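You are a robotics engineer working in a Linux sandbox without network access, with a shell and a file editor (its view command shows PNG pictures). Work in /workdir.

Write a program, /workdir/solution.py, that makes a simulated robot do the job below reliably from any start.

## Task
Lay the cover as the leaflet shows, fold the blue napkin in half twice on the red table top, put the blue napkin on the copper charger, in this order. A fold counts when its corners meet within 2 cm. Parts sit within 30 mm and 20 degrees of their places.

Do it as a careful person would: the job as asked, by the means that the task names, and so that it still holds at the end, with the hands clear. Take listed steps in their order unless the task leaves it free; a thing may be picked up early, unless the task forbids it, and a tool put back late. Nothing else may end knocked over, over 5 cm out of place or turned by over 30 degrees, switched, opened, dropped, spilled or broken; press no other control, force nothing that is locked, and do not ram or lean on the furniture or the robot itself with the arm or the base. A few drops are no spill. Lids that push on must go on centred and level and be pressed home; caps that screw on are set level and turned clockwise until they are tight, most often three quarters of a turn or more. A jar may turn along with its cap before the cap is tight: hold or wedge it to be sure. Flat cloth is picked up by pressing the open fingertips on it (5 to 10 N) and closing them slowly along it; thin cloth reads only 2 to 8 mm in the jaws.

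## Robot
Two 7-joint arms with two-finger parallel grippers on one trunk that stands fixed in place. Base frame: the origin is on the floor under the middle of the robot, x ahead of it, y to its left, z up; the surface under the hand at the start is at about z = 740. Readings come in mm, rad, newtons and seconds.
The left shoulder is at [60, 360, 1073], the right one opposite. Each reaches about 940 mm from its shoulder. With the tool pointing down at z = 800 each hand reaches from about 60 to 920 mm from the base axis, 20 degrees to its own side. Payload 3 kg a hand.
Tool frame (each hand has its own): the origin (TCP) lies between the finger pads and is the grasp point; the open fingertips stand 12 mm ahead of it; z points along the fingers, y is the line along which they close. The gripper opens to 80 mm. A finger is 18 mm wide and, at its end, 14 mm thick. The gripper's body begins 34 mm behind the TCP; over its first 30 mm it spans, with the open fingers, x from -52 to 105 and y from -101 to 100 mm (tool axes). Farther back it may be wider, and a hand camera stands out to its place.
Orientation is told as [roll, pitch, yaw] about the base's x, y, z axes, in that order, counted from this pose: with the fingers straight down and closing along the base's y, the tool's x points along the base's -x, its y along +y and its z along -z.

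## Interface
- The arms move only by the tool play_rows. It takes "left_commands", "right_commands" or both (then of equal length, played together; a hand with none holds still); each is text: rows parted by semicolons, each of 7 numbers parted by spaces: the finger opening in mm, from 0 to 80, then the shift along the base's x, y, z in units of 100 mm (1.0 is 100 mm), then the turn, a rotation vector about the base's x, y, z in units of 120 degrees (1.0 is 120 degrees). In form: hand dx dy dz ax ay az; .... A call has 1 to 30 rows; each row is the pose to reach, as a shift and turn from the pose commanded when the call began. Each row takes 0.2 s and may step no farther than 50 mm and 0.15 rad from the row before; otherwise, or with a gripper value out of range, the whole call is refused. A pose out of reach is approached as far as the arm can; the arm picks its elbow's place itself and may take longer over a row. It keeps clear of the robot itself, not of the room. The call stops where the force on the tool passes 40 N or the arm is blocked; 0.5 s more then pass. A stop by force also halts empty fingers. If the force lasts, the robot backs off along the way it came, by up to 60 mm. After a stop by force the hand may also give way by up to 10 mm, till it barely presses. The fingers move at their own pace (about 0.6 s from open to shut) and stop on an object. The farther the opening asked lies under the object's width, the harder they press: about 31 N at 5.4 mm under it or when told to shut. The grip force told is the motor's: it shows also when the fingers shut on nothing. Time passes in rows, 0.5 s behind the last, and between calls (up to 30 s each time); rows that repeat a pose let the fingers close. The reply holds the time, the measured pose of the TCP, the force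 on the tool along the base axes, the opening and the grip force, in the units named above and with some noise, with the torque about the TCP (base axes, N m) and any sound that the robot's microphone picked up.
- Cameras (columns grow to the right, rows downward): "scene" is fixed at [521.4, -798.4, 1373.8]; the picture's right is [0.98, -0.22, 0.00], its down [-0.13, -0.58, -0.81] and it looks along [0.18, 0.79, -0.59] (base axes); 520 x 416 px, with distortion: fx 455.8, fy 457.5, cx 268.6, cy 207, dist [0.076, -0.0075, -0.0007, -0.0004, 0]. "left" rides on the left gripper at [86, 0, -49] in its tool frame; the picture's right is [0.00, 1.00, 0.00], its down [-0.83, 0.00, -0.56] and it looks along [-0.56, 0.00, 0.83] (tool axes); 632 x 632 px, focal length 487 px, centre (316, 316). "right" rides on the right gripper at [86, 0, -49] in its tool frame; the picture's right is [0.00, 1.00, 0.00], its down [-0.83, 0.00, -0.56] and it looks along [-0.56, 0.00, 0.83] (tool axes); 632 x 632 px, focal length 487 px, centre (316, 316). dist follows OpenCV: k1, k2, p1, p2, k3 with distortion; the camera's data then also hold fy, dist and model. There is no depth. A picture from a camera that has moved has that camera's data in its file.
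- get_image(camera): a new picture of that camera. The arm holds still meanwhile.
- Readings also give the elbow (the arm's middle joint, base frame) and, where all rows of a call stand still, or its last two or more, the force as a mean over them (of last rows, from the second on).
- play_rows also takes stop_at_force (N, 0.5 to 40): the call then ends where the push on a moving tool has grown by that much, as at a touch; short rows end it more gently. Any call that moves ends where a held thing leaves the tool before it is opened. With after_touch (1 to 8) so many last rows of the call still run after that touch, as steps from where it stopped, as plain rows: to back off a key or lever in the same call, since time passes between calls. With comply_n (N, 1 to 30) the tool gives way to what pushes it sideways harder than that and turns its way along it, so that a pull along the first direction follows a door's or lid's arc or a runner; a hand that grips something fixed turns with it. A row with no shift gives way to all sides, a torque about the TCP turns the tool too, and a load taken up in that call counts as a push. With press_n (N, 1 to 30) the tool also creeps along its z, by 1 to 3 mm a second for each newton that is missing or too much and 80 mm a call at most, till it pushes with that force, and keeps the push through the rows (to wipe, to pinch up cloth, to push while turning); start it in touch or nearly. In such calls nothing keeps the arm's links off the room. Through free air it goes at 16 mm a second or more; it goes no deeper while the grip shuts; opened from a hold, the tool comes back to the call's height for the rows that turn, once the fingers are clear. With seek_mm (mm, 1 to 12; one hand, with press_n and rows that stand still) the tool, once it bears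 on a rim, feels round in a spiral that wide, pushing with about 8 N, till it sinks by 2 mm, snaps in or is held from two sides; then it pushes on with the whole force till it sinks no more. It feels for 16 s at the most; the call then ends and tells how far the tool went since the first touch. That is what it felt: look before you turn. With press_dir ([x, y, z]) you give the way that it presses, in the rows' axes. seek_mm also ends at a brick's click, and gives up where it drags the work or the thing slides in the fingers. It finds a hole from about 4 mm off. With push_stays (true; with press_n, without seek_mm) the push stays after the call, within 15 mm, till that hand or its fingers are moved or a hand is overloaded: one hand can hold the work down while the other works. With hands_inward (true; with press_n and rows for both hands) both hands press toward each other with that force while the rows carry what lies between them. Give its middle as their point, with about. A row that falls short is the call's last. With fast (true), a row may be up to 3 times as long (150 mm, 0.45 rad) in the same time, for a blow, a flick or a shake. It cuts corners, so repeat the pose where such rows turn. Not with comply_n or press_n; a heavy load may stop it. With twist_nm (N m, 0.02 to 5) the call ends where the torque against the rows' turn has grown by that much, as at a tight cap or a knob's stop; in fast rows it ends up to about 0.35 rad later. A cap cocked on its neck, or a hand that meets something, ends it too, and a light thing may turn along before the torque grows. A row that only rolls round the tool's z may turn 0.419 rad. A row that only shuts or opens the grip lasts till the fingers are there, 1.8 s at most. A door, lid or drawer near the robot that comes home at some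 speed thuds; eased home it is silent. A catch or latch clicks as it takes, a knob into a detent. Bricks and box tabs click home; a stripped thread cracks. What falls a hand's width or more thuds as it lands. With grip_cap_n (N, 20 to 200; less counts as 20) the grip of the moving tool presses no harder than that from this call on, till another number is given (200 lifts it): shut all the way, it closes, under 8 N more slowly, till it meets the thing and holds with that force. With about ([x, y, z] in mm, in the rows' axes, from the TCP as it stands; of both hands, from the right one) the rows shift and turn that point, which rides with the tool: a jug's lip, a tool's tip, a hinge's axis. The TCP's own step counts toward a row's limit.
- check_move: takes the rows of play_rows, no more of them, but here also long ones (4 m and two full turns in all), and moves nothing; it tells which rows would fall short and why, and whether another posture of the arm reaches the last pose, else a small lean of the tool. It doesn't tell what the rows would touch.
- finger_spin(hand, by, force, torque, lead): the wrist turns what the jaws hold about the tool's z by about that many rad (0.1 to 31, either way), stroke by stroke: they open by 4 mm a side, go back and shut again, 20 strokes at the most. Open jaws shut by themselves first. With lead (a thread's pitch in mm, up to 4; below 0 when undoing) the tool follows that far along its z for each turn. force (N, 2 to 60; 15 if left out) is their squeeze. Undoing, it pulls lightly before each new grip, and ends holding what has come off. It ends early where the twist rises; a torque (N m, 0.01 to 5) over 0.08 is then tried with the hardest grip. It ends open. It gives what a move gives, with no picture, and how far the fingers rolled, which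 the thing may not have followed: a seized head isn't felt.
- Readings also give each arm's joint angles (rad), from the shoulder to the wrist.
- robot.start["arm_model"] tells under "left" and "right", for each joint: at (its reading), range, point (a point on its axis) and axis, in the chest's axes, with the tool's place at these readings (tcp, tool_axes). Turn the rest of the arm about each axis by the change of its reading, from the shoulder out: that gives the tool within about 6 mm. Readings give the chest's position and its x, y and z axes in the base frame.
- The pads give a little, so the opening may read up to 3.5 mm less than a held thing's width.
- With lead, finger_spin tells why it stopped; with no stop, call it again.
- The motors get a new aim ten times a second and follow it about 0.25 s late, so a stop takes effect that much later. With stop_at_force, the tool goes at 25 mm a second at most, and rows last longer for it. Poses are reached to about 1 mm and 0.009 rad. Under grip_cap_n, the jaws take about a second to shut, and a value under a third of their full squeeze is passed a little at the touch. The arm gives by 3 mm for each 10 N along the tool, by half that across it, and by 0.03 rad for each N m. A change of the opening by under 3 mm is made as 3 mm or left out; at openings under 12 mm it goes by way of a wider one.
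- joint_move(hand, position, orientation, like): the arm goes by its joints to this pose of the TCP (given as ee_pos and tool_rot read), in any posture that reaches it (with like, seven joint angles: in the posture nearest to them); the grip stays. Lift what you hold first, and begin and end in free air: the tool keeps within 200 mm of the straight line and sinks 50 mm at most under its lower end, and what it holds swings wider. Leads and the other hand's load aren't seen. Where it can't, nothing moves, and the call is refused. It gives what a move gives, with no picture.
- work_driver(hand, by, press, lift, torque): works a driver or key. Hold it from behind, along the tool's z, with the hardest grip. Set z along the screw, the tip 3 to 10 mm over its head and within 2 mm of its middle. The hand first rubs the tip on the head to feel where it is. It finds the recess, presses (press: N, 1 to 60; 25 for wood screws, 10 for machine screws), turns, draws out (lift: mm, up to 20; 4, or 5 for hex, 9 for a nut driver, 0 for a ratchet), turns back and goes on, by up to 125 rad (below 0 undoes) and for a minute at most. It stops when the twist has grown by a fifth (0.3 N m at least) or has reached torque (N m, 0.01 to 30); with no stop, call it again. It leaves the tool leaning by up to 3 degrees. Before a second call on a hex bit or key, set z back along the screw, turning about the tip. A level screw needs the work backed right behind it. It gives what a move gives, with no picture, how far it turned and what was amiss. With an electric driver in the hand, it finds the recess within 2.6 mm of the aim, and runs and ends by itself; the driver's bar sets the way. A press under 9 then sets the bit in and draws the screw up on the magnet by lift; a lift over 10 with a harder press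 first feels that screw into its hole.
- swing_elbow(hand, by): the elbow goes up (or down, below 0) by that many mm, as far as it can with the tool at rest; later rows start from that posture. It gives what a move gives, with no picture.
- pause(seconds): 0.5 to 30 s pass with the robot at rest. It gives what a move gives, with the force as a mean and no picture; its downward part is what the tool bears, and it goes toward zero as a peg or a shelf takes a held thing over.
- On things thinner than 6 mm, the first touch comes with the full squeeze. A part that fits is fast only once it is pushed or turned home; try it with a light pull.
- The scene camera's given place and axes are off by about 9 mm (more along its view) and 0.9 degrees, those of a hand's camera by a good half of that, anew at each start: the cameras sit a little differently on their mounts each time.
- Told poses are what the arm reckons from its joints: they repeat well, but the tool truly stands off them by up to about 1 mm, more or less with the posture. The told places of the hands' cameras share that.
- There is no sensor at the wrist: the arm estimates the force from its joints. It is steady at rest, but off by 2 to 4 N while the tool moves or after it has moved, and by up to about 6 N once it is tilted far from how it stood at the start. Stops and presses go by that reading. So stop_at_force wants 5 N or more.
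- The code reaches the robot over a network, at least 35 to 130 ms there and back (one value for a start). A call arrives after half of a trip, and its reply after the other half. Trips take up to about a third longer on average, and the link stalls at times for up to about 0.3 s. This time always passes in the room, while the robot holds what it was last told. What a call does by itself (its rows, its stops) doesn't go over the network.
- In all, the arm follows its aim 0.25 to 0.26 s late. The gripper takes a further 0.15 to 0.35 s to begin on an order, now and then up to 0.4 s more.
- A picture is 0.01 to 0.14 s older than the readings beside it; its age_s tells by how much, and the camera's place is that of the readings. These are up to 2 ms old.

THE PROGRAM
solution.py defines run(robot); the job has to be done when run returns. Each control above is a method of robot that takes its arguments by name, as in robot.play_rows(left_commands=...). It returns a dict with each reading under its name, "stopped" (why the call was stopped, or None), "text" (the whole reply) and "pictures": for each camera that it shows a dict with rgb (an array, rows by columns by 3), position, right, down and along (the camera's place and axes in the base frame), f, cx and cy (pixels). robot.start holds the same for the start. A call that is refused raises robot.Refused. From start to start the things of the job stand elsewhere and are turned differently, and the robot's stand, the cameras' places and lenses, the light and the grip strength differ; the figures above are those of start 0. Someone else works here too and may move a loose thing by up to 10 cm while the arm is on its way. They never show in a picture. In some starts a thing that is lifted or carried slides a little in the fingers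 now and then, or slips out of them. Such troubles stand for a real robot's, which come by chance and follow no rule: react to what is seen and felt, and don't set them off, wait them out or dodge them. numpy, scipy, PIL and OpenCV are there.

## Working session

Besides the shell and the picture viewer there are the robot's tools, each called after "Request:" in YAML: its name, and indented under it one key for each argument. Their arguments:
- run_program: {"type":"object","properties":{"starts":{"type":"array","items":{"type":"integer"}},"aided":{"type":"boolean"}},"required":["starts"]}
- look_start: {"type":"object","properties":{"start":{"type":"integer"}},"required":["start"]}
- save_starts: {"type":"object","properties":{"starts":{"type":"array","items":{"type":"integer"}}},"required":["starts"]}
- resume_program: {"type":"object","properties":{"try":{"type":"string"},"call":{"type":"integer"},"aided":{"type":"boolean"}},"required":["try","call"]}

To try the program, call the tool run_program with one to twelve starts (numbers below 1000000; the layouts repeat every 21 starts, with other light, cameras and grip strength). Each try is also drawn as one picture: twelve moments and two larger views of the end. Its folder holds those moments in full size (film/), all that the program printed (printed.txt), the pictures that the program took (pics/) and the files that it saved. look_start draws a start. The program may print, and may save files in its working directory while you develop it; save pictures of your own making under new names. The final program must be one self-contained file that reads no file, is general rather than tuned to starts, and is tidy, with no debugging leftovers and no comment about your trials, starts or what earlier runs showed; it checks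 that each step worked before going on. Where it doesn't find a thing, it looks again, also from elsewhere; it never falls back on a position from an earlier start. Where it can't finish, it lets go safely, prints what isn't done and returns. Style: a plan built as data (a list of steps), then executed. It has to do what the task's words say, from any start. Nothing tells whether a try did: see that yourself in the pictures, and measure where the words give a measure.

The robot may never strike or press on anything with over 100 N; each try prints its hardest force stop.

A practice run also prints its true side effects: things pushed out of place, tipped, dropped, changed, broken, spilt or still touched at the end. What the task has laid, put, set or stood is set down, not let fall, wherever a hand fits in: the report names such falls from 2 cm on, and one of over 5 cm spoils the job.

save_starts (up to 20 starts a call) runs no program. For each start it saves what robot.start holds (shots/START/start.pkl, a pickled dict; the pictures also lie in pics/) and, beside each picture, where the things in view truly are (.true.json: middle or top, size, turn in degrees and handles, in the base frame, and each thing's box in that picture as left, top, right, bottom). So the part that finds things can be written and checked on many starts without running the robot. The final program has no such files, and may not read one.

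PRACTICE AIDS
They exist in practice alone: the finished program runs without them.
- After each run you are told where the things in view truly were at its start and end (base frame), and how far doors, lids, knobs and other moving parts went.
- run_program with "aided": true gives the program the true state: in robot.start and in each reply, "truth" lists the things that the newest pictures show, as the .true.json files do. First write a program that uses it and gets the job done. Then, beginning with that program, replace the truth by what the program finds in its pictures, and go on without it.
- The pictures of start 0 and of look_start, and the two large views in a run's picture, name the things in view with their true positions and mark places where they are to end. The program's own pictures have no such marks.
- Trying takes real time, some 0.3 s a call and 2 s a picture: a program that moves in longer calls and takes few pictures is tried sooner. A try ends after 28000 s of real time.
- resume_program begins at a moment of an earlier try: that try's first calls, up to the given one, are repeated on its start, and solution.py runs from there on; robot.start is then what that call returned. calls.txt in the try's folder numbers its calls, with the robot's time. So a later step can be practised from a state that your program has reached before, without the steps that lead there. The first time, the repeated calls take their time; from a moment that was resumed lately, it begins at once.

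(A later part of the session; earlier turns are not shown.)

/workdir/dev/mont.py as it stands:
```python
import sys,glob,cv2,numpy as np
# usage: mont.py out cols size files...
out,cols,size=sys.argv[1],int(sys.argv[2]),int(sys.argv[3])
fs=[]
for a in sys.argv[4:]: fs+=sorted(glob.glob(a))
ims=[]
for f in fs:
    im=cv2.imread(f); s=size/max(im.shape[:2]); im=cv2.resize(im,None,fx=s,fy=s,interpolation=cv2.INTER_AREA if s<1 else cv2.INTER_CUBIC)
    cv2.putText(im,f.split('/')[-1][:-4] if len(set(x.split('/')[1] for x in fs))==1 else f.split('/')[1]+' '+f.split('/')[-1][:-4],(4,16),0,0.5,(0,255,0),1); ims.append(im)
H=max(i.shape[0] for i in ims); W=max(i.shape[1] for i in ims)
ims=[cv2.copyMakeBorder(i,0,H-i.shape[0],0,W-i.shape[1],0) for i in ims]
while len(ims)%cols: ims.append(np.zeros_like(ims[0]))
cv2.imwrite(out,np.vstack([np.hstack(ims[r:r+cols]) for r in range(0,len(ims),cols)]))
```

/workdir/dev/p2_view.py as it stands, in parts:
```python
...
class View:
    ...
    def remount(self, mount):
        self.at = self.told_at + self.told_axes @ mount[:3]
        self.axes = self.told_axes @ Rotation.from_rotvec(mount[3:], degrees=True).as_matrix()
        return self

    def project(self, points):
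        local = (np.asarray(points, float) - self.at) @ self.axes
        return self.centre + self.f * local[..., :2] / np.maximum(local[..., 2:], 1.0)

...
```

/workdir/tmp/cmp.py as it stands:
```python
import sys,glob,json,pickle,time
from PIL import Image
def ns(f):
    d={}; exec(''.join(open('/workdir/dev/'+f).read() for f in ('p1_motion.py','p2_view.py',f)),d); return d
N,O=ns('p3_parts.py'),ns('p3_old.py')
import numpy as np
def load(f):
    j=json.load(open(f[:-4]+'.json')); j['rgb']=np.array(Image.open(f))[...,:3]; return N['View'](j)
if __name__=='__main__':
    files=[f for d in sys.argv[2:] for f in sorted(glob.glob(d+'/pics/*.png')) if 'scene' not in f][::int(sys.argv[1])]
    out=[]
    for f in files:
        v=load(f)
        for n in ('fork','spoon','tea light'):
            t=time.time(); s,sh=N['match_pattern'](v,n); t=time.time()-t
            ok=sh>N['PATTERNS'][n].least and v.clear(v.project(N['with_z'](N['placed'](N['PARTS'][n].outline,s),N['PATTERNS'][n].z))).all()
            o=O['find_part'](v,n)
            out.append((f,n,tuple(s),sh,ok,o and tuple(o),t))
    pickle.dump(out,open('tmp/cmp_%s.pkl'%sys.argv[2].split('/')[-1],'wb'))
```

Request:
run_program:
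  starts: [12,17,15,5,11,13,18,19]
  aided: true

```text
start 12: the program ran to its end; ended at 299 s after 161 calls; force stops 0; side effects: none; picture: runs/066_start12/film.png
truly, at the start (base frame, mm): dessert fork middle [841.0, 216.0, 746.0], turned -107.0 degrees; dessert spoon middle [721.0, 243.0, 747.0], turned -83.0 degrees; blue shot glass middle [703.0, 57.0, 774.0], turned -76.0 degrees; pink favour box middle [738.0, -407.0, 761.0], turned -91.0 degrees; gold tea light middle [803.0, 58.0, 755.0], turned -71.0 degrees; blue napkin middle [588.0, 220.0, 758.0], its own corners [[619.0, 305.0, 742.0], [673.0, 174.0, 741.0], [638.0, 104.0, 741.0], [505.0, 228.0, 741.0]], 29% lying open; red table top top [810.0, 0.0, 740.0], turned -90.0 degrees; cover charger top [650.0, -170.0, 745.0], turned -90.0 degrees; copper charger middle [650.0, -170.0, 747.0], turned -90.0 degrees
truly, at the end (base frame, mm): dessert fork middle [631.0, 14.0, 746.0], turned 0.0 degrees; dessert spoon middle [628.0, -362.0, 747.0], turned 0.0 degrees; pink favour box middle [811.0, -42.0, 761.0], turned 180.0 degrees; blue napkin middle [576.0, 196.0, 756.0], its own corners [[671.0, 192.0, 742.0], [695.0, 190.0, 741.0], [676.0, 115.0, 746.0], [503.0, 223.0, 741.0]], 26% lying open; copper charger middle [650.0, -170.0, 747.0], turned -90.0 degrees; leaflet middle [1001.0, 77.0, 873.0], turned -87.0 degrees
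UNDONE ["6@284 the right hand did not get the napkin's corner"]

start 17: the program ran to its end; ended at 584 s after 312 calls; force stops 0; side effects: none; picture: runs/066_start17/film.png
truly, at the start (base frame, mm): dessert fork middle [882.0, 181.0, 746.0], turned -104.0 degrees; dessert spoon middle [756.0, 203.0, 747.0], turned -93.0 degrees; blue shot glass middle [702.0, 33.0, 774.0], turned -123.0 degrees; pink favour box middle [801.0, -474.0, 761.0], turned -84.0 degrees; gold tea light middle [785.0, -49.0, 755.0], turned -119.0 degrees; blue napkin middle [588.0, 120.0, 758.0], its own corners [[619.0, 204.0, 742.0], [673.0, 74.0, 741.0], [638.0, 4.0, 741.0], [505.0, 128.0, 741.0]], 29% lying open; red table top top [810.0, -100.0, 740.0], turned -90.0 degrees; cover charger top [650.0, -270.0, 745.0], turned -90.0 degrees; copper charger middle [650.0, -270.0, 747.0], turned -90.0 degrees; leaflet middle [1002.0, -268.0, 873.0], turned -88.0 degrees
truly, at the end (base frame, mm): dessert fork middle [632.0, -86.0, 746.0], turned 0.0 degrees; dessert spoon middle [628.0, -463.0, 747.0], turned -1.0 degrees; blue shot glass middle [799.0, -412.0, 774.0], turned -138.0 degrees; pink favour box middle [811.0, -142.0, 761.0], turned 180.0 degrees; gold tea light middle [842.0, -273.0, 755.0], turned -135.0 degrees; blue napkin middle [650.0, 79.0, 744.0], its own corners [[724.0, -8.0, 745.0], [721.0, -4.0, 746.0], [739.0, 1.0, 741.0], [724.0, -3.0, 741.0]], 27% lying open; red table top top [810.0, -100.0, 740.0], turned -90.0 degrees; cover charger top [650.0, -270.0, 745.0], turned -90.0 degrees; copper charger middle [650.0, -270.0, 747.0], turned -90.0 degrees; leaflet middle [1002.0, -268.0, 873.0], turned -88.0 degrees
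UNDONE ['F1 7', 'F2 8', 'F3 8', '11@570 the hands did not get there (fell short)']

start 15: the program ran to its end; ended at 747 s after 282 calls; force stops 0; side effects: none; picture: runs/066_start15/film.png
truly, at the start (base frame, mm): dessert fork middle [820.0, 270.0, 746.0], turned -93.0 degrees; dessert spoon middle [899.0, 374.0, 747.0], turned -91.0 degrees; blue shot glass middle [742.0, 152.0, 774.0], turned -56.0 degrees; pink favour box middle [687.0, -308.0, 761.0], turned -95.0 degrees; gold tea light middle [821.0, 135.0, 755.0], turned -104.0 degrees; blue napkin middle [588.0, 320.0, 758.0], its own corners [[619.0, 404.0, 742.0], [673.0, 274.0, 741.0], [638.0, 204.0, 741.0], [505.0, 328.0, 741.0]], 29% lying open; red table top top [810.0, 100.0, 740.0], turned -90.0 degrees; cover charger top [650.0, -70.0, 745.0], turned -90.0 degrees; copper charger middle [650.0, -70.0, 747.0], turned -90.0 degrees; leaflet middle [1004.0, -42.0, 873.0], turned -95.0 degrees
truly, at the end (base frame, mm): dessert fork middle [629.0, 113.0, 746.0], turned 0.0 degrees; dessert spoon middle [632.0, -264.0, 747.0], turned 0.0 degrees; blue shot glass middle [800.0, -210.0, 774.0], turned -88.0 degrees; gold tea light middle [845.0, -71.0, 755.0], turned -44.0 degrees; blue napkin middle [593.0, 251.0, 758.0], its own corners [[644.0, 334.0, 741.0], [619.0, 300.0, 741.0], [611.0, 323.0, 741.0], [455.0, 286.0, 741.0]], 23% lying open; cover charger top [650.0, -70.0, 745.0], turned -90.0 degrees; copper charger middle [650.0, -70.0, 747.0], turned -90.0 degrees; leaflet middle [1004.0, -42.0, 873.0], turned -95.0 degrees
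UNDONE ['2@505 the spoon does not stay in its place', "6@734 the right hand did not get the napkin's corner"]

start 5: the program ran to its end; ended at 691 s after 383 calls; force stops 0; side effects: none; picture: runs/066_start5/film.png
truly, at the start (base frame, mm): dessert fork middle [852.0, 237.0, 746.0], turned -87.0 degrees; dessert spoon middle [757.0, 200.0, 747.0], turned -102.0 degrees; blue shot glass middle [735.0, 31.0, 774.0], turned -129.0 degrees; pink favour box middle [850.0, -357.0, 761.0], turned -91.0 degrees; gold tea light middle [828.0, 59.0, 755.0], turned -71.0 degrees; blue napkin middle [588.0, 220.0, 758.0], its own corners [[619.0, 304.0, 742.0], [673.0, 174.0, 741.0], [638.0, 104.0, 741.0], [505.0, 228.0, 741.0]], 29% lying open; red table top top [810.0, 0.0, 740.0], turned -90.0 degrees; cover charger top [650.0, -170.0, 745.0], turned -90.0 degrees; copper charger middle [650.0, -170.0, 747.0], turned -90.0 degrees
truly, at the end (base frame, mm): dessert fork middle [629.0, 11.0, 746.0], turned 0.0 degrees; dessert spoon middle [627.0, -359.0, 747.0], turned 0.0 degrees; blue shot glass middle [800.0, -310.0, 774.0], turned 176.0 degrees; pink favour box middle [814.0, -42.0, 761.0], turned 176.0 degrees; gold tea light middle [843.0, -172.0, 755.0], turned -160.0 degrees; blue napkin middle [650.0, -173.0, 747.0], its own corners [[568.0, -251.0, 748.0], [569.0, -252.0, 748.0], [565.0, -245.0, 752.0], [572.0, -252.0, 751.0]], 26% lying open; cover charger top [650.0, -170.0, 745.0], turned -90.0 degrees
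DONE ['F1 4', 'F2 9', 'F3 7', 'F4 10']

start 11: the program ran to its end; ended at 606 s after 341 calls; force stops 0; side effects: none; picture: runs/066_start11/film.png
truly, at the start (base frame, mm): dessert fork middle [902.0, 306.0, 746.0], turned -121.0 degrees; dessert spoon middle [773.0, 303.0, 747.0], turned -95.0 degrees; blue shot glass middle [764.0, 153.0, 774.0], turned -60.0 degrees; pink favour box middle [729.0, -399.0, 761.0], turned -93.0 degrees; gold tea light middle [748.0, 47.0, 755.0], turned -88.0 degrees; blue napkin middle [588.0, 220.0, 758.0], its own corners [[619.0, 304.0, 742.0], [673.0, 174.0, 741.0], [638.0, 104.0, 741.0], [505.0, 228.0, 741.0]], 29% lying open; red table top top [810.0, 0.0, 740.0], turned -90.0 degrees; cover charger top [650.0, -170.0, 745.0], turned -90.0 degrees; copper charger middle [650.0, -170.0, 747.0], turned -90.0 degrees; leaflet middle [1017.0, -13.0, 873.0], turned -95.0 degrees
truly, at the end (base frame, mm): dessert fork middle [629.0, 12.0, 746.0], turned -1.0 degrees; dessert spoon middle [628.0, -359.0, 747.0], turned -1.0 degrees; blue napkin middle [634.0, 192.0, 746.0], its own corners [[702.0, 90.0, 745.0], [587.0, 265.0, 761.0], [728.0, 106.0, 741.0], [700.0, 92.0, 743.0]], 27% lying open; copper charger middle [650.0, -170.0, 747.0], turned -90.0 degrees; leaflet middle [1017.0, -13.0, 873.0], turned -95.0 degrees
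UNDONE ['F1 10', 'F2 17', 'F3 15', '11@592 the hands did not get there (fell short)']

start 13: the program ran to its end; ended at 446 s after 256 calls; force stops 0; side effects: none; picture: runs/066_start13/film.png
truly, at the start (base frame, mm): dessert fork middle [850.0, 287.0, 746.0], turned -96.0 degrees; dessert spoon middle [761.0, 247.0, 747.0], turned -101.0 degrees; blue shot glass middle [680.0, 106.0, 774.0], turned -60.0 degrees; pink favour box middle [670.0, -462.0, 761.0], turned -80.0 degrees; gold tea light middle [842.0, -21.0, 755.0], turned -86.0 degrees; blue napkin middle [588.0, 220.0, 758.0], its own corners [[619.0, 304.0, 742.0], [673.0, 174.0, 741.0], [638.0, 104.0, 741.0], [505.0, 228.0, 741.0]], 29% lying open; red table top top [810.0, 0.0, 740.0], turned -90.0 degrees; cover charger top [650.0, -170.0, 745.0], turned -90.0 degrees; copper charger middle [650.0, -170.0, 747.0], turned -90.0 degrees
truly, at the end (base frame, mm): dessert fork middle [629.0, 12.0, 746.0], turned -1.0 degrees; dessert spoon middle [627.0, -364.0, 747.0], turned -1.0 degrees; blue shot glass middle [797.0, -311.0, 774.0], turned -150.0 degrees; pink favour box middle [807.0, -43.0, 761.0], turned -90.0 degrees; gold tea light middle [842.0, -172.0, 755.0], turned -86.0 degrees; blue napkin middle [528.0, 161.0, 747.0], its own corners [[639.0, 97.0, 741.0], [639.0, 125.0, 741.0], [480.0, 64.0, 741.0], [484.0, 93.0, 757.0]], 28% lying open; red table top top [810.0, 0.0, 740.0], turned -90.0 degrees; cover charger top [650.0, -170.0, 745.0], turned -90.0 degrees; copper charger middle [650.0, -170.0, 747.0], turned -90.0 degrees
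UNDONE ['F1 29', '9@438 the hands did not get there (stopped in row 6 (left hand): the arm was']

start 18: the program ran to its end; ended at 974 s after 501 calls; force stops 0; side effects: none; picture: runs/066_start18/film.png
truly, at the start (base frame, mm): dessert fork middle [851.0, 291.0, 746.0], turned -96.0 degrees; dessert spoon middle [746.0, 280.0, 747.0], turned -112.0 degrees; blue shot glass middle [709.0, 79.0, 774.0], turned -62.0 degrees; pink favour box middle [845.0, -295.0, 761.0], turned -75.0 degrees; gold tea light middle [863.0, -77.0, 755.0], turned -85.0 degrees; blue napkin middle [588.0, 220.0, 758.0], its own corners [[619.0, 304.0, 742.0], [673.0, 174.0, 741.0], [638.0, 104.0, 741.0], [505.0, 228.0, 741.0]], 29% lying open; red table top top [810.0, 0.0, 740.0], turned -90.0 degrees; cover charger top [650.0, -170.0, 745.0], turned -90.0 degrees; copper charger middle [650.0, -170.0, 747.0], turned -90.0 degrees
truly, at the end (base frame, mm): dessert fork middle [635.0, -13.0, 746.0], turned 0.0 degrees; dessert spoon middle [633.0, -386.0, 747.0], turned 0.0 degrees; blue shot glass middle [802.0, -338.0, 774.0], turned -107.0 degrees; pink favour box middle [813.0, -68.0, 761.0], turned -180.0 degrees; gold tea light middle [848.0, -195.0, 755.0], turned -46.0 degrees; blue napkin middle [658.0, -198.0, 747.0], its own corners [[580.0, -281.0, 748.0], [581.0, -280.0, 747.0], [576.0, -276.0, 753.0], [583.0, -281.0, 750.0]], 27% lying open; red table top top [810.0, 0.0, 740.0], turned -90.0 degrees; cover charger top [656.0, -197.0, 745.0], turned -86.0 degrees; copper charger middle [656.0, -197.0, 747.0], turned -86.0 degrees
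DONE ['F1 5', 'F2 9', 'F3 6', 'F4 9']

start 19: the program ran to its end; ended at 514 s after 291 calls; force stops 1, the hardest at 40 N; side effects: none; picture: runs/066_start19/film.png
truly, at the start (base frame, mm): dessert fork middle [845.0, 333.0, 746.0], turned -72.0 degrees; dessert spoon middle [725.0, 281.0, 747.0], turned -84.0 degrees; blue shot glass middle [820.0, 122.0, 774.0], turned -116.0 degrees; pink favour box middle [777.0, -384.0, 761.0], turned -53.0 degrees; gold tea light middle [701.0, 106.0, 755.0], turned -86.0 degrees; blue napkin middle [588.0, 220.0, 758.0], its own corners [[619.0, 304.0, 742.0], [673.0, 174.0, 741.0], [638.0, 104.0, 741.0], [505.0, 228.0, 741.0]], 29% lying open; red table top top [810.0, 0.0, 740.0], turned -90.0 degrees; cover charger top [650.0, -170.0, 745.0], turned -90.0 degrees; copper charger middle [650.0, -170.0, 747.0], turned -90.0 degrees
truly, at the end (base frame, mm): dessert fork middle [631.0, 14.0, 746.0], turned 0.0 degrees; dessert spoon middle [627.0, -359.0, 747.0], turned 0.0 degrees; blue shot glass middle [797.0, -313.0, 774.0], turned -176.0 degrees; pink favour box middle [807.0, -43.0, 761.0], turned -90.0 degrees; gold tea light middle [843.0, -172.0, 755.0], turned -117.0 degrees; blue napkin middle [563.0, 166.0, 742.0], its own corners [[560.0, 51.0, 741.0], [562.0, 55.0, 741.0], [555.0, 54.0, 745.0], [559.0, 55.0, 745.0]], 26% lying open; red table top top [810.0, 0.0, 740.0], turned -90.0 degrees; cover charger top [650.0, -170.0, 745.0], turned -90.0 degrees; copper charger middle [650.0, -170.0, 747.0], turned -90.0 degrees; leaflet middle [968.0, -25.0, 873.0], turned -90.0 degrees
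UNDONE ['F1 6', 'F2 8', '10@512 the hands did not get there (stopped in row 7 (left hand): the force o']
```

```bash
cd /workdir; for s in 12 15; do echo "--- $s"; cut -c1-260 runs/066_start$s/log.txt | awk '!(/transfer/)' | head -60; done
```

```text
--- 12
== 0 look the table over  call 0 T 0
== 1 lay the fork  call 41 T 54
  58 pull fork Spot(xy=array([843., 214.]), yaw=np.float64(-106.55891649840964)) [850, 223, 759, 0, 30, -191] [813, 288, 759, 0, 30, -191]
  84 fork left c106 [803, 242, -89]->[630, 14, 0] lift 85
== 2 lay the spoon  call 63 T 107
  110 spoon left c103 [724, 243, -82]->[570, 60, 0] lift 70
  141 spoon right c74 [572, 66, 1]->[630, -359, 0] lift 42
== 3 lay the glass  call 92 T 163
  166 glass right c40 [704, 58, 0]->[799, -310, 0] lift 70
== 4 lay the favour box  call 105 T 187
  189 favour box right c78 [740, -408, -2]->[809, -41, 0] lift 28
== 5 lay the tea light  call 118 T 208
  211 tea light right c127 [804, 59, 0]->[844, -170, 0] lift 56
== 6 spread the napkin  call 131 T 238
  look 246 [[35, 458], [14, 303], [184, 267], [235, 461]] size 185 178 turn -8 miss [20, 35, 9, 15] fill 0.93
    T 246  [[168, 475, 2], [222, 344, 1], [187, 274, 1], [54, 398, 1]] open 0.29 top 56 sides [137, 141, 78, 181] max 201
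  corners left [([217, 341], 164, 94, [40, 40], 0.1), ([185, 275], 141, 80, [30, 75], 0.01), ([217, 403], -170, 72, [22, 30], 0.06), ([227, 420], 124, 70, [16, 22], 0.08)]
  corners left [([323, 374], -162, 94, [30, 75], 0.02), ([180, 239], 121, 85, [55, 75], 0.02)]
  pinch left True 2.2 0.0
  corners right [([174, 237], 117, 86, [75, 75], 0.01)]
spread the napkin: the right hand did not get the napkin's corner
  let go [[230, 346], [193, 257]] [2.2, 79.9]
    T 294 held [[221, 362, 2], [237, 360, 24], [225, 286, 15], [52, 393, 1]] open 0.26 top 64 sides [171, 27, 75, 203] max 203
--- 15
== 0 look the table over  call 0 T 0
== 1 lay the fork  call 41 T 58
  62 fork left c61 [822, 267, -93]->[631, 113, 0] lift 85
== 2 lay the spoon  call 54 T 86
  89 pull spoon Spot(xy=array([903., 375.]), yaw=np.float64(-89.67264651208973)) [908, 385, 759, 0, 30, -179] [833, 384, 759, 0, 30, -179]
  104 pull spoon Spot(xy=array([903., 374.]), yaw=np.float64(-89.76144040644522)) [908, 384, 759, 0, 30, -179] [833, 383, 759, 0, 30, -179]
  118 pull spoon Spot(xy=array([903., 375.]), yaw=np.float64(-89.69815302617565)) [908, 385, 759, 0, 30, -179] [833, 384, 759, 0, 30, -179]
  132 pull spoon Spot(xy=array([903., 375.]), yaw=np.float64(-89.76471439646912)) [908, 385, 759, 0, 30, -179] [833, 384, 759, 0, 30, -179]
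  147 pull spoon Spot(xy=array([903., 374.]), yaw=np.float64(-89.81849164419634)) [908, 384, 759, 0, 30, -179] [833, 383, 759, 0, 30, -179]
  161 pull spoon Spot(xy=array([903., 374.]), yaw=np.float64(-89.71337620869042)) [908, 384, 759, 0, 30, -179] [833, 383, 759, 0, 30, -179]
  175 pull spoon Spot(xy=array([904., 374.]), yaw=np.float64(-89.714603212491)) [909, 384, 759, 0, 30, -179] [834, 383, 759, 0, 30, -179]
  190 pull spoon Spot(xy=array([903., 374.]), yaw=np.float64(-89.7320473770759)) [908, 384, 759, 0, 30, -179] [833, 383, 759, 0, 30, -179]
  204 pull spoon Spot(xy=array([903., 374.]), yaw=np.float64(-89.78063465403409)) [908, 384, 759, 0, 30, -179] [833, 383, 759, 0, 30, -179]
  218 pull spoon Spot(xy=array([903., 375.]), yaw=np.float64(-89.72933468343149)) [908, 385, 759, 0, 30, -179] [833, 384, 759, 0, 30, -179]
  233 pull spoon Spot(xy=array([903., 374.]), yaw=np.float64(-89.78953959231762)) [908, 384, 759, 0, 30, -179] [833, 383, 759, 0, 30, -179]
  247 pull spoon Spot(xy=array([903., 374.]), yaw=np.float64(-89.81406916033518)) [908, 384, 759, 0, 30, -179] [833, 383, 759, 0, 30, -179]
  261 pull spoon Spot(xy=array([903., 374.]), yaw=np.float64(-89.72692473217046)) [908, 384, 759, 0, 30, -179] [833, 383, 759, 0, 30, -179]
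  275 pull spoon Spot(xy=array([904., 374.]), yaw=np.float64(-89.64860078250331)) [908, 384, 759, 0, 30, -179] [833, 383, 759, 0, 30, -179]
  290 pull spoon Spot(xy=array([903., 374.]), yaw=np.float64(-89.71323960900673)) [908, 384, 759, 0, 30, -179] [833, 383, 759, 0, 30, -179]
  304 pull spoon Spot(xy=array([903., 374.]), yaw=np.float64(-89.8894332005724)) [908, 384, 759, 0, 30, -179] [833, 383, 759, 0, 30, -179]
  320 pull spoon Spot(xy=array([903., 375.]), yaw=np.float64(-89.7046321081765)) [908, 385, 759, 0, 30, -179] [833, 384, 759, 0, 30, -179]
  334 pull spoon Spot(xy=array([903., 374.]), yaw=np.float64(-89.6532198192184)) [908, 384, 759, 0, 30, -179] [833, 383, 759, 0, 30, -179]
  348 pull spoon Spot(xy=array([904., 374.]), yaw=np.float64(-89.7244919387968)) [909, 384, 759, 0, 30, -179] [834, 383, 759, 0, 30, -179]
  362 pull spoon Spot(xy=array([904., 374.]), yaw=np.float64(-89.68574265647976)) [909, 384, 759, 0, 30, -179] [834, 383, 759, 0, 30, -179]
  376 pull spoon Spot(xy=array([903., 374.]), yaw=np.float64(-89.76457287033486)) [908, 384, 759, 0, 30, -179] [833, 383, 759, 0, 30, -179]
  391 pull spoon Spot(xy=array([903., 375.]), yaw=np.float64(-89.81759039582352)) [908, 385, 759, 0, 30, -179] [833, 384, 759, 0, 30, -179]
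  405 pull spoon Spot(xy=array([904., 374.]), yaw=np.float64(-89.63695130872611)) [909, 384, 759, 0, 30, -179] [834, 383, 759, 0, 30, -179]
  419 pull spoon Spot(xy=array([903., 374.]), yaw=np.float64(-89.66004905519867)) [908, 384, 759, 0, 30, -179] [833, 383, 759, 0, 30, -179]
  434 pull spoon Spot(xy=array([903., 373.]), yaw=np.float64(-89.8265036671969)) [908, 383, 759, 0, 30, -179] [833, 382, 759, 0, 30, -179]
  448 pull spoon Spot(xy=array([905., 374.]), yaw=np.float64(-89.48681916565181)) [910, 384, 759, 0, 30, -179] [835, 383, 759, 0, 30, -179]
  462 pull spoon Spot(xy=array([903., 374.]), yaw=np.float64(-89.7641532205543)) [908, 384, 759, 0, 30, -179] [833, 383, 759, 0, 30, -179]
  476 pull spoon Spot(xy=array([903., 374.]), yaw=np.float64(-89.79188742920792)) [908, 384, 759, 0, 30, -179] [833, 383, 759, 0, 30, -179]
  491 pull spoon Spot(xy=array([904., 374.]), yaw=np.float64(-89.69626683240267)) [909, 384, 759, 0, 30, -179] [834, 383, 759, 0, 30, -179]
lay the spoon: the spoon does not stay in its place
== 2 lay the spoon  call 172 T 505
  507 pull spoon Spot(xy=array([903., 375.]), yaw=np.float64(-89.61992325415133)) [908, 385, 759, 0, 30, -179] [833, 384, 759, 0, 30, -179]
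  522 pull spoon Spot(xy=array([902., 375.]), yaw=np.float64(-89.72765186437539)) [907, 385, 759, 0, 30, -179] [832, 384, 759, 0, 30, -179]
  548 spoon left c199 [825, 366, -64]->[631, -260, 0] lift 85
== 3 lay the glass  call 199 T 584
  593 glass right c97 [743, 151, 0]->[800, -211, 0] lift 28
== 4 lay the favour box  call 213 T 612
  614 favour box right c166 [690, -310, -5]->[810, 58, 0] lift 42
== 5 lay the tea light  call 226 T 641
  649 tea light left c72 [823, 135, 0]->[550, 160, 0] lift 28
  680 tea light right c88 [553, 157, 0]->[845, -71, 0] lift 28
== 6 spread the napkin  call 254 T 700
  look 708 [[55, 466], [-2, 352], [174, 257], [242, 443]] size 189 162 turn -27 miss [16, 27, 20, 11] fill 1.00
    T 708  [[167, 475, 2], [221, 345, 1], [186, 275, 1], [53, 399, 1]] open 0.29 top 56 sides [137, 140, 78, 181] max 200
  corners left [([217, 341], 166, 98, [30, 40], 0.07), ([185, 275], 141, 80, [30, 75], 0.01), ([217, 403], -169, 72, [22, 30], 0.06), ([227, 420], 123, 72, [16, 22], 0.09), ([92, 272], 47, 93, [16, 75], 0.18), ([43, 314], 85, 63, [30, 30], 0.02)]
  corners left [([291, 496], -152, 106, [16, 40], 0.17), ([329, 424], -163, 100, [40, 40], 0.09)]
  pinch left True 2.2 0.0
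  corners right []
spread the napkin: the right hand did not get the napkin's corner
  let go [[230, 346], [-21, -359]] [2.2, 0.0]
    T 742 held [[192, 403, 1], [167, 371, 1], [159, 394, 1], [2, 357, 1]] open 0.22 top 60 sides [195, 40, 24, 161] max 195
```

```bash
cd /workdir; for s in 17 11; do echo "--- $s"; grep -A30 '== 11' runs/066_start$s/log.txt | cut -c1-420; done; echo --- 19;  grep -A30 '== 10' runs/066_start19/log.txt | cut -c1-420; echo --- 18; grep -v '^    ' runs/066_start18/log.txt | cut -c1-120 | grep -v -E 'look|corners|pinch|taut|let go|scoop|widths'
```

```text
--- 17
== 11 put the napkin on the charger  call 283 T 528
  look 538 [[35, 532], [27, 368], [195, 361], [203, 526]] size 168 165 turn -3 miss [2, 2, 3, 3] fill 0.99
    T 538  [[25, 364, 1], [28, 367, 1], [24, 369, 5], [31, 368, 5]] open 0.26 top 15 sides [7, 3, 6, 7] max 7
    end [-16, 520] expected [-18, 532]
    end [-19, 358] expected [-18, 368]
  scoop [[-16, 496], [-19, 375]]
    T 553 before [[-16, 356, -4], [-14, 358, -4], [-19, 361, 3], [-13, 359, 4]] open 0.25 top 16 sides [9, 2, 9, 6] max 9
   widths [3.5, 3.1]
   STOP 570.4 fell short ['left hand out of reach, approached as far as the arm can: row 16 (row 16: joint 1 at its end (1 is at the shoulder); short by 19.0 mm and 0.017 rad)'] {'left': ([633, -130, 945, 32, -14, -91], [731, -211, 944, 40, -14, -90], [386, 367, 1080]), 'right': ([648, -261, 944, -33, -14, 90], [731, -337, 944, -40, -14, 90], [179, -209, 1337])}
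put the napkin on the charger: the hands did not get there (fell short)
  let go [[230, 410], [230, 282]] [3.5, 3.1]
    T 578 held [[229, 264, 59], [229, 267, 54], [230, 271, 64], [230, 268, 55]] open 0.19 top 64 sides [5, 5, 10, 9] max 10
--- 11
== 11 put the napkin on the charger  call 312 T 551
  look 562 [[29, 414], [35, 247], [203, 261], [196, 425]] size 168 166 turn 3 miss [2, 6, 2, 4] fill 0.98
    T 562  [[39, 245, 2], [41, 247, 1], [34, 259, 3], [46, 250, 3]] open 0.26 top 21 sides [8, 3, 14, 15] max 15
    end [-24, 415] expected [-18, 414]
    end [-22, 250] expected [-18, 247]
  scoop [[-24, 391], [-22, 267]]
    T 576 before [[-14, 248, -4], [-12, 250, -4], [-20, 262, 1], [-8, 253, 2]] open 0.26 top 25 sides [9, 2, 15, 15] max 16
   widths [3.4, 2.4]
   STOP 592.3 fell short ['left hand out of reach, approached as far as the arm can: row 13 (row 13: the arm would meet the other arm; short by 17.0 mm and 0.017 rad)'] {'left': ([650, -46, 945, 33, -14, -91], [729, -110, 944, 40, -14, -90], [336, 380, 1246]), 'right': ([662, -179, 945, -34, -14, 90], [729, -239, 944, -40, -14, 90], [173, -172, 1316])}
put the napkin on the charger: the hands did not get there (fell short)
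  let go [[230, 410], [230, 282]] [3.1, 2.2]
    T 600 held [[230, 264, 47], [132, 435, 21], [230, 278, 56], [230, 268, 42]] open 0.2 top 58 sides [6, 198, 187, 17] max 198
--- 19
== 10 turn its open side to the edge  call 274 T 478
  look 480 [[17, 424], [12, 256], [178, 251], [185, 418]] size 167 168 turn -2 miss [2, 3, 3, 4] fill 0.98
    T 480  [[179, 253, 1], [177, 257, 1], [173, 252, 5], [176, 255, 5]] open 0.26 top 12 sides [5, 4, 7, 4] max 7
  look 503 [[-4, 346], [106, 222], [231, 332], [119, 458]] size 167 167 turn 42 miss [3, 3, 3, 2] fill 0.98
    T 503  [[108, 222, 1], [110, 226, 1], [103, 225, 5], [107, 226, 5]] open 0.26 top 13 sides [5, 4, 8, 4] max 8
   STOP 512.5 stopped in row 7 (left hand): the force on the tool passed its limit at 40 N (the readings are from after the stop); the commanded pose is now the measured one [] {'left': ([507, 257, 753, 0, 0, -49], [507, 257, 753, 0, 0, -49], [285, 482, 1277]), 'right': ([623, 81, 754, 0, 0, 131], [624, 80, 753, 0, 0, 131], [232, -95, 1156])}
turn its open side to the edge: the hands did not get there (stopped in row 7 (left hand): the force on the tool passed its limit at 40 N (the readings are from after the stop); the commanded pose is now the measured one)
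--- 18
== 1 lay the fork  call 53 T 77
  81 fork left c82 [853, 291, -96]->[630, 14, 0] lift 85
== 2 lay the spoon  call 67 T 106
  110 spoon left c80 [749, 279, -111]->[570, 60, 0] lift 70
  142 spoon right c64 [572, 57, -1]->[630, -359, 0] lift 28
== 3 lay the glass  call 94 T 161
  164 favour box right c55 [848, -293, 15]->[770, -400, 15] lift 28
  186 glass right c51 [710, 82, 0]->[799, -310, 0] lift 70
== 4 lay the favour box  call 120 T 208
  211 tea light right c117 [866, -75, 0]->[670, -440, 0] lift 56
  243 favour box right c82 [770, -399, 14]->[809, -41, 0] lift 85
== 5 lay the tea light  call 147 T 269
  272 tea light right c68 [676, -438, 0]->[844, -170, 0] lift 42
   STOP 283.4 stopped in row 4 (right hand): the held thing left the tool; the commanded pose is now the measured one []
moving the tea light: the right hand did not get there (stopped in row 4 (right hand): the held thing left the tool; the
  295 tea light right c84 [691, -394, 0]->[844, -170, 0] lift 42
== 6 spread the napkin  call 174 T 316
== 7 check the cover before folding  call 227 T 416
== 8 fold the napkin in half  call 230 T 422
== 9 fold it in half again  call 273 T 503
  open [[148, 385], [148, 268]] [2.1, 2.1] [[-15, -14, -90], [15, -14, 90]]
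== 10 turn its open side to the edge  call 304 T 551
== 11 put the napkin on the charger  call 328 T 601
  open [[151, 58], [151, -65]] [3.4, 3.1] [[24, -14, -90], [-24, -14, 90]]
== 12 check the cover at the end  call 359 T 667
  828 fork left c58 [632, 12, 0]->[636, -13, 0] lift 28
  854 pull spoon Spot(xy=array([ 638., -359.]), yaw=np.float64(-4.894394508193841)) [605, -357, 758, 0, 20, 160] [537, -
  879 spoon right c42 [584, -385, -5]->[637, -386, 0] lift 28
  901 glass right c40 [799, -310, 0]->[806, -337, 0] lift 28
  923 favour box right c82 [813, -39, 0]->[815, -68, 0] lift 28
  943 tea light right c97 [844, -168, 0]->[850, -197, 0] lift 28
== 13 take the hands away  call 500 T 971
```

```bash
cd /workdir; grep -A30 '== 11' runs/066_start18/log.txt | cut -c1-220 | head -18; awk '$2>=620 && $2<=670' runs/066_start18/calls.txt | head -3; head -3 runs/066_start18/calls.txt | cut -c1-200; ls runs/066_start18/film; ls runs/066_start18/pics | grep png | sed -n '95,150p' | tr '\n' ' '
```

```text
== 11 put the napkin on the charger  call 328 T 601
  look 612 [[33, 447], [32, 281], [199, 283], [200, 449]] size 167 166 turn -0 miss [2, 5, 3, 2] fill 0.99
    T 612  [[33, 281, 1], [34, 283, 1], [33, 284, 5], [38, 281, 4]] open 0.27 top 15 sides [5, 2, 4, 5] max 5
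    end [-26, 439] expected [-18, 447]
    end [-19, 276] expected [-18, 281]
  scoop [[-26, 415], [-19, 293]]
    T 626 before [[-14, 273, -3], [-13, 274, -4], [-16, 276, 4], [-10, 273, 4]] open 0.26 top 19 sides [8, 1, 8, 6] max 8
   widths [3.6, 3.1]
  open [[151, 58], [151, -65]] [3.4, 3.1] [[24, -14, -90], [-24, -14, 90]]
    T 652 held [[144, -81, 36], [145, -80, 34], [143, -75, 42], [146, -82, 33]] open 0.24 top 45 sides [3, 2, 9, 11] max 11
  look 667 [[125, 84], [124, -82], [293, -79], [293, 87]] size 168 166 turn -0 miss [4, 7, 4, 4] fill 0.97
    T 667  [[128, -84, 8], [129, -83, 7], [124, -79, 13], [131, -84, 10]] open 0.27 top 22 sides [3, 1, 8, 9] max 9
== 12 check the cover at the end  call 359 T 667
  828 fork left c58 [632, 12, 0]->[636, -13, 0] lift 28
  854 pull spoon Spot(xy=array([ 638., -359.]), yaw=np.float64(-4.894394508193841)) [605, -357, 758, 0, 20, 160] [537, -389, 758, 0, 20, 160]
  879 spoon right c42 [584, -385, -5]->[637, -386, 0] lift 28
  901 glass right c40 [799, -310, 0]->[806, -337, 0] lift 28
  923 favour box right c82 [813, -39, 0]->[815, -68, 0] lift 28
338 620.1 s play_rows
339 621.5 s play_rows
340 624.8 s play_rows
1 0.1 s get_image
2 1.8 s play_rows
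3 3.0 s play_rows
00_0s.png
01_54s.png
02_106s.png
03_233s.png
04_361s.png
05_470s.png
06_513s.png
07_551s.png
08_601s.png
09_668s.png
10_827s.png
11_974s.png
353_left.png 354_scene.png 363_left.png 364_scene.png 365_scene.png 368_right.png 371_left.png 372_scene.png 379_left.png 380_right.png 381_scene.png 388_scene.png 394_right.png 395_scene.png 396_scene.png 398_right.png 401_left.png 404_right.png 407_left.png 410_right.png 414_left.png 417_right.png 420_left.png 423_right.png 427_left.png 430_right.png 433_left.png 436_right.png 439_left.png 443_right.png 446_left.png 449_right.png 452_left.png 455_right.png 459_left.png 461_left.png 470_left.png 473_right.png 475_right.png 477_right.png 485_right.png 487_right.png 496_right.png 498_right.png 500_right.png 502_right.png 512_right.png 514_right.png 516_right.png 518_right.png 527_right.png 529_right.png 531_right.png 534_right.png 544_right.png 
```

View /workdir/runs/066_start5/film.png

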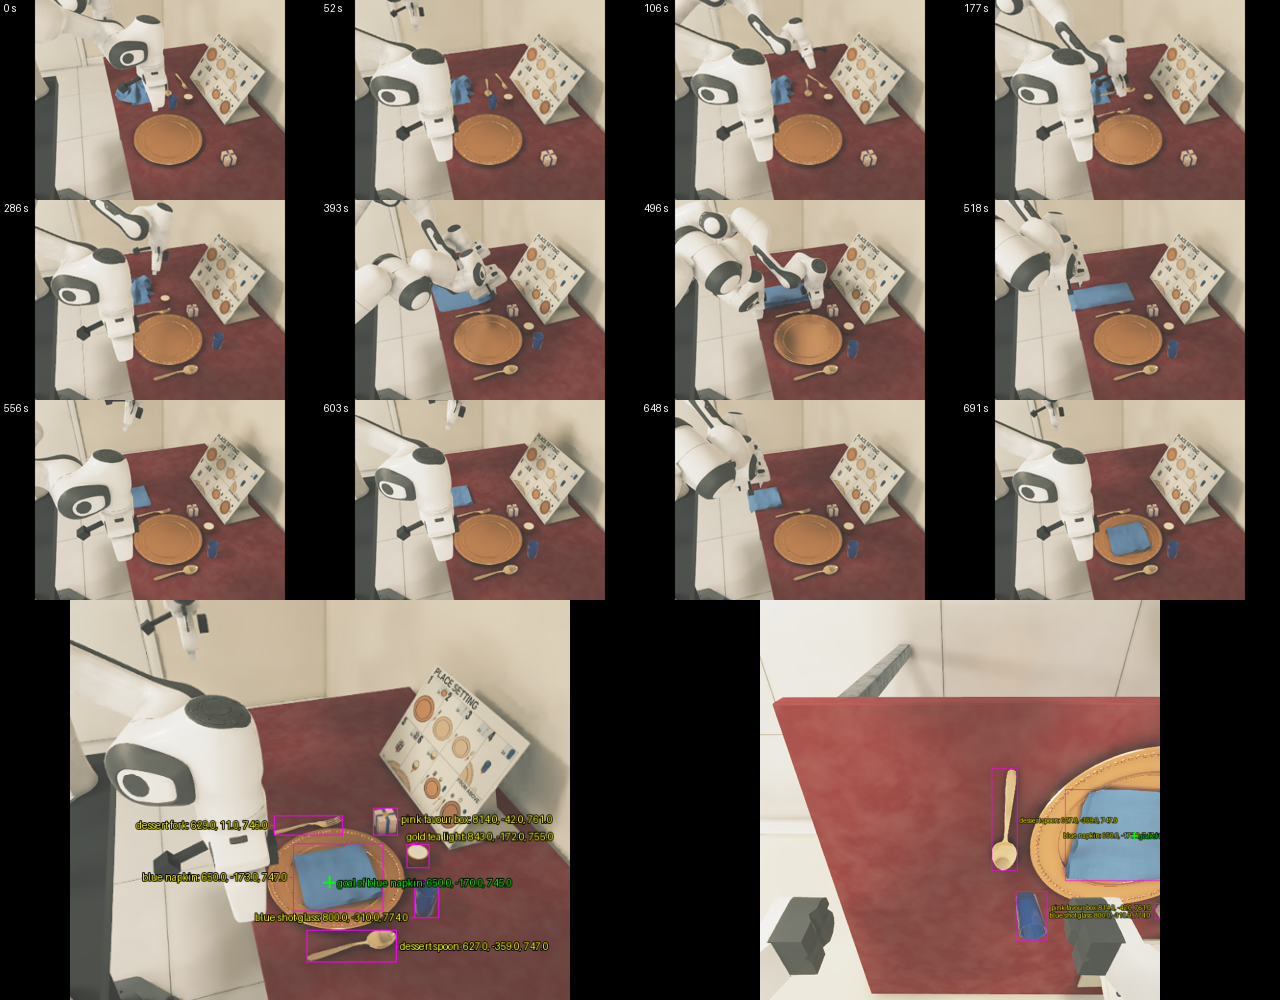

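```bash
cd /workdir; cat > tmp/ch.py <<'E'
import sys; sys.path.insert(0,'tmp')
from cmp import *
for f in sorted(glob.glob(sys.argv[1]+'/pics/*.png')):
    k=int(f.split('/')[-1][:3])
    if 'scene' in f or not int(sys.argv[2])<=k<=int(sys.argv[3]): continue
    v=load(f); r=N['find_charger'](v)
    if r: print(f[-13:],r[0].round(),end=' | ')
E
python3 tmp/ch.py runs/066_start18 150 400; echo; python3 dev/mont.py tmp/a.png 4 400 runs/066_start18/pics/{398_right,401_left,404_right,407_left,410_right,459_left,461_left,470_left}.png
```

```text
177_right.png [ 648. -163.] | 207_right.png [ 656. -190.] | 266_right.png [ 654. -193.] | 368_right.png [ 654. -194.] | 394_right.png [ 654. -193.] | 398_right.png [ 654. -193.] | 
```

View /workdir/tmp/a.png

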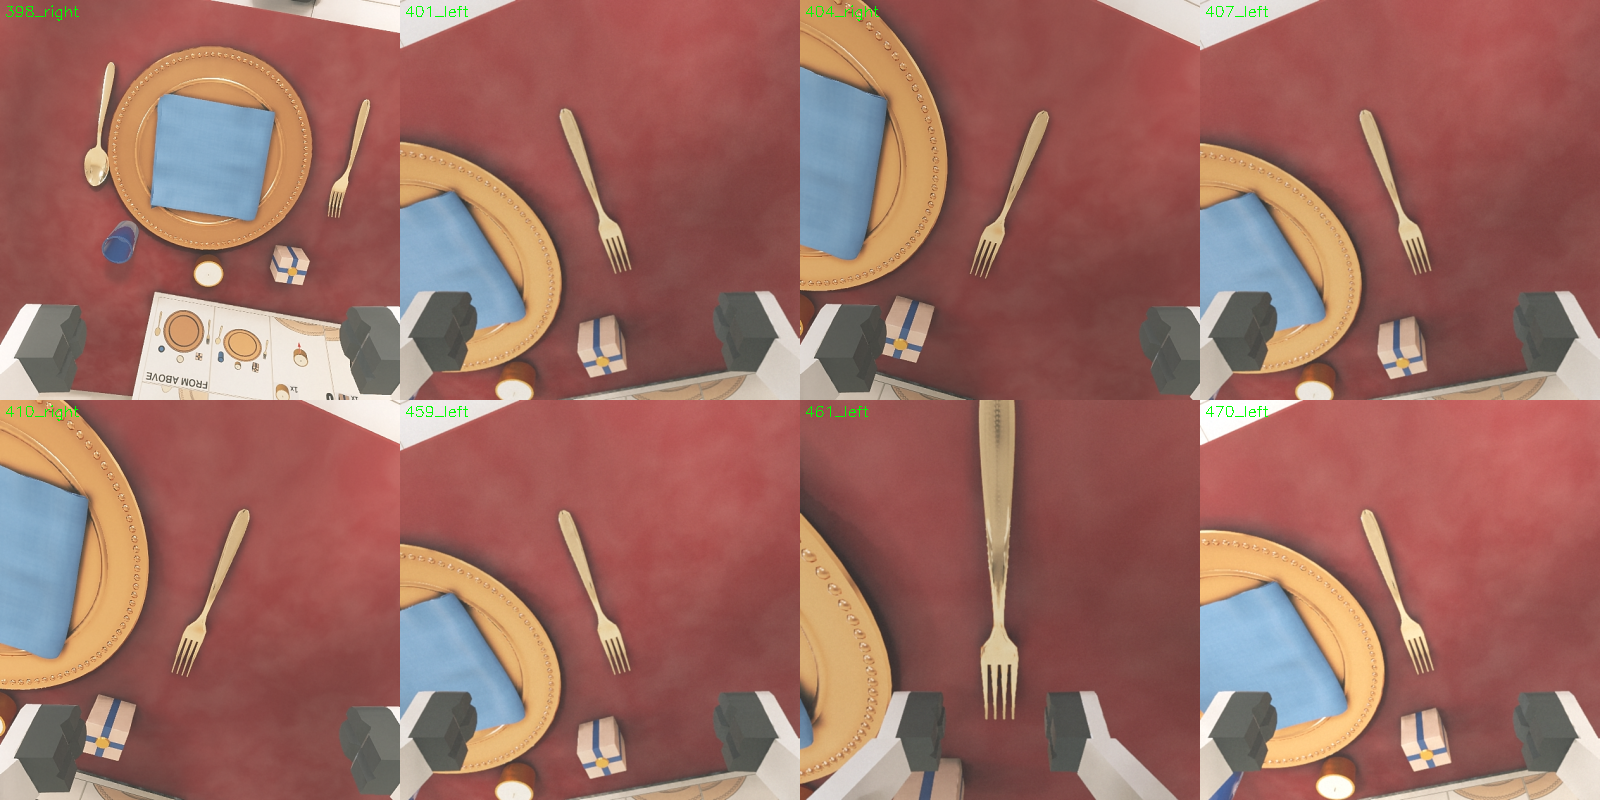

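```bash
cd /workdir; ls runs/066_start18/pics | grep png | awk -F_ '$1>=160 && $1<=215' | tr '\n' ' '; sed -n '170,210p' runs/066_start18/calls.txt | cut -c1-60 | tr '\n' ';'; python3 dev/mont.py tmp/a.png 4 400 $(ls runs/066_start18/pics/*.png | awk -F/ '{split($4,a,"_"); if (a[1]>=175 && a[1]<=209) print}' | head -12)
```

```text
162_right.png 164_right.png 167_right.png 177_right.png 179_right.png 181_right.png 192_right.png 195_right.png 197_right.png 207_right.png 211_left.png 212_scene.png 214_left.png 170 311.2 s play_rows;171 312.5 s play_rows;172 313.7 s play_rows;173 315.8 s play_rows;174 316.0 s get_image;175 318.7 s play_rows;176 321.8 s play_rows;177 323.8 s play_rows;178 324.0 s get_image;179 324.2 s get_image;180 329.4 s play_rows;181 329.5 s get_image;182 331.8 s play_rows;183 333.1 s play_rows;184 334.5 s play_rows;185 337.5 s play_rows;186 338.5 s play_rows;187 340.8 s play_rows;188 340.9 s get_image;189 342.8 s play_rows;190 344.1 s play_rows;191 345.6 s play_rows;192 351.6 s play_rows;193 352.8 s play_rows;194 354.6 s play_rows;195 358.9 s play_rows;196 359.0 s get_image;197 361.5 s play_rows;198 362.7 s play_rows;199 364.2 s play_rows;200 370.6 s play_rows;201 371.7 s play_rows;202 375.2 s play_rows;203 376.4 s play_rows;204 377.7 s play_rows;205 378.9 s play_rows;206 380.2 s play_rows;207 381.4 s play_rows;208 382.7 s play_rows;209 383.9 s play_rows;210 385.2 s play_rows;
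```

View /workdir/tmp/a.png

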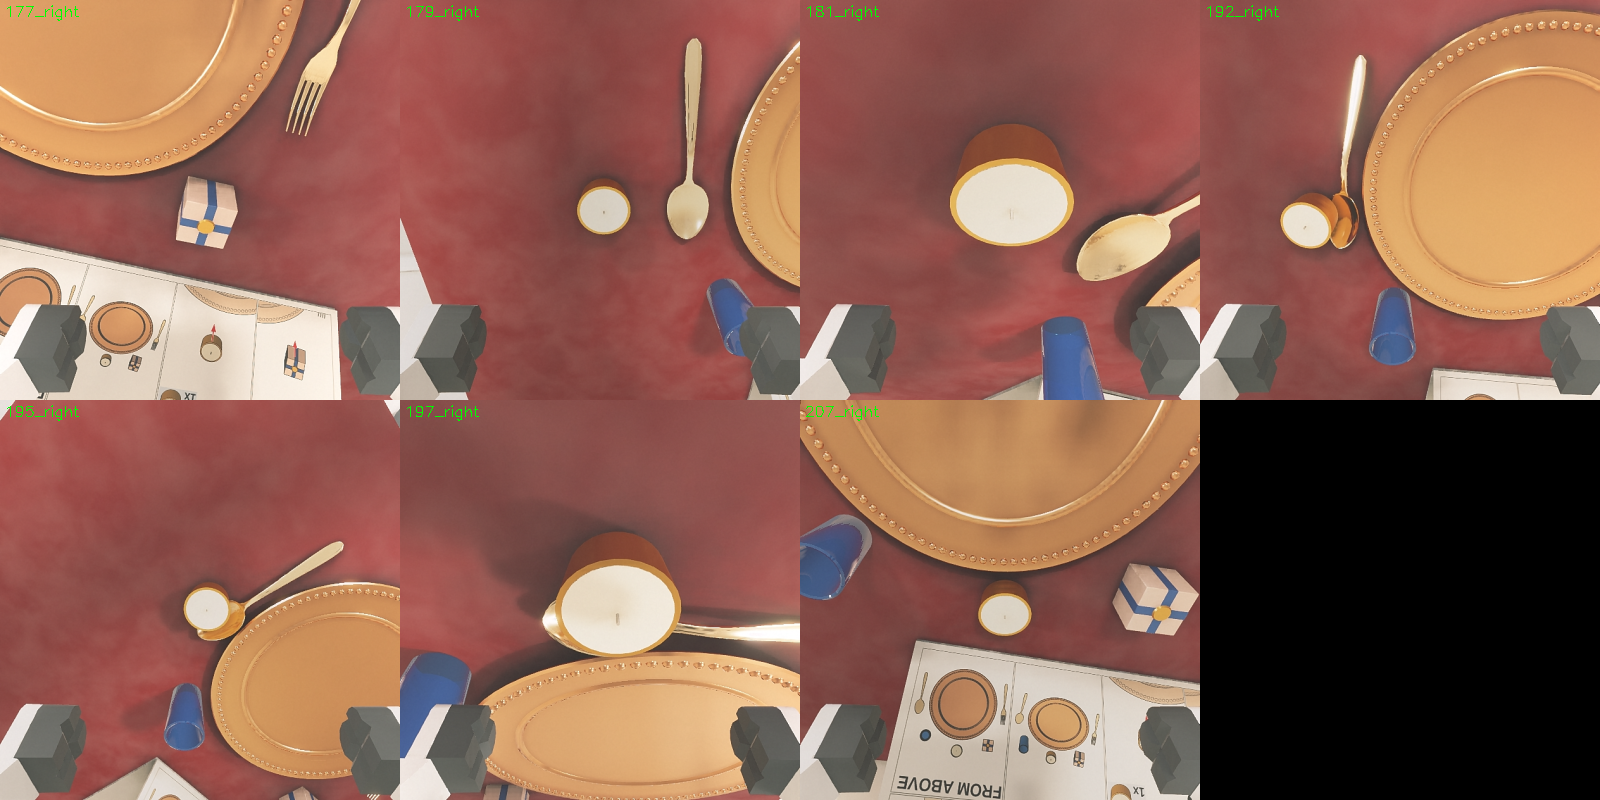

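```bash
cd /workdir; python3 - <<'E'
import sys; sys.path.insert(0,'tmp')
from cmp import *
import cv2
m=pickle.load(open('runs/066_start18/s_174.pkl','rb'))[1]['right']
T=[]
for k in (177,179,181,192,195,207):
    f='runs/066_start18/pics/%d_right.png'%k; v=load(f).remount(m); im=cv2.imread(f)
    cv2.polylines(im,[v.project(N['with_z'](N['circle']((650,-170),150,90),754.5)).astype(np.int32)],True,(0,255,0),2); T.append(cv2.resize(im,(400,400)))
cv2.imwrite('tmp/a.png',np.vstack([np.hstack(T[:3]),np.hstack(T[3:])]))
E
```

```text
(no output)
```

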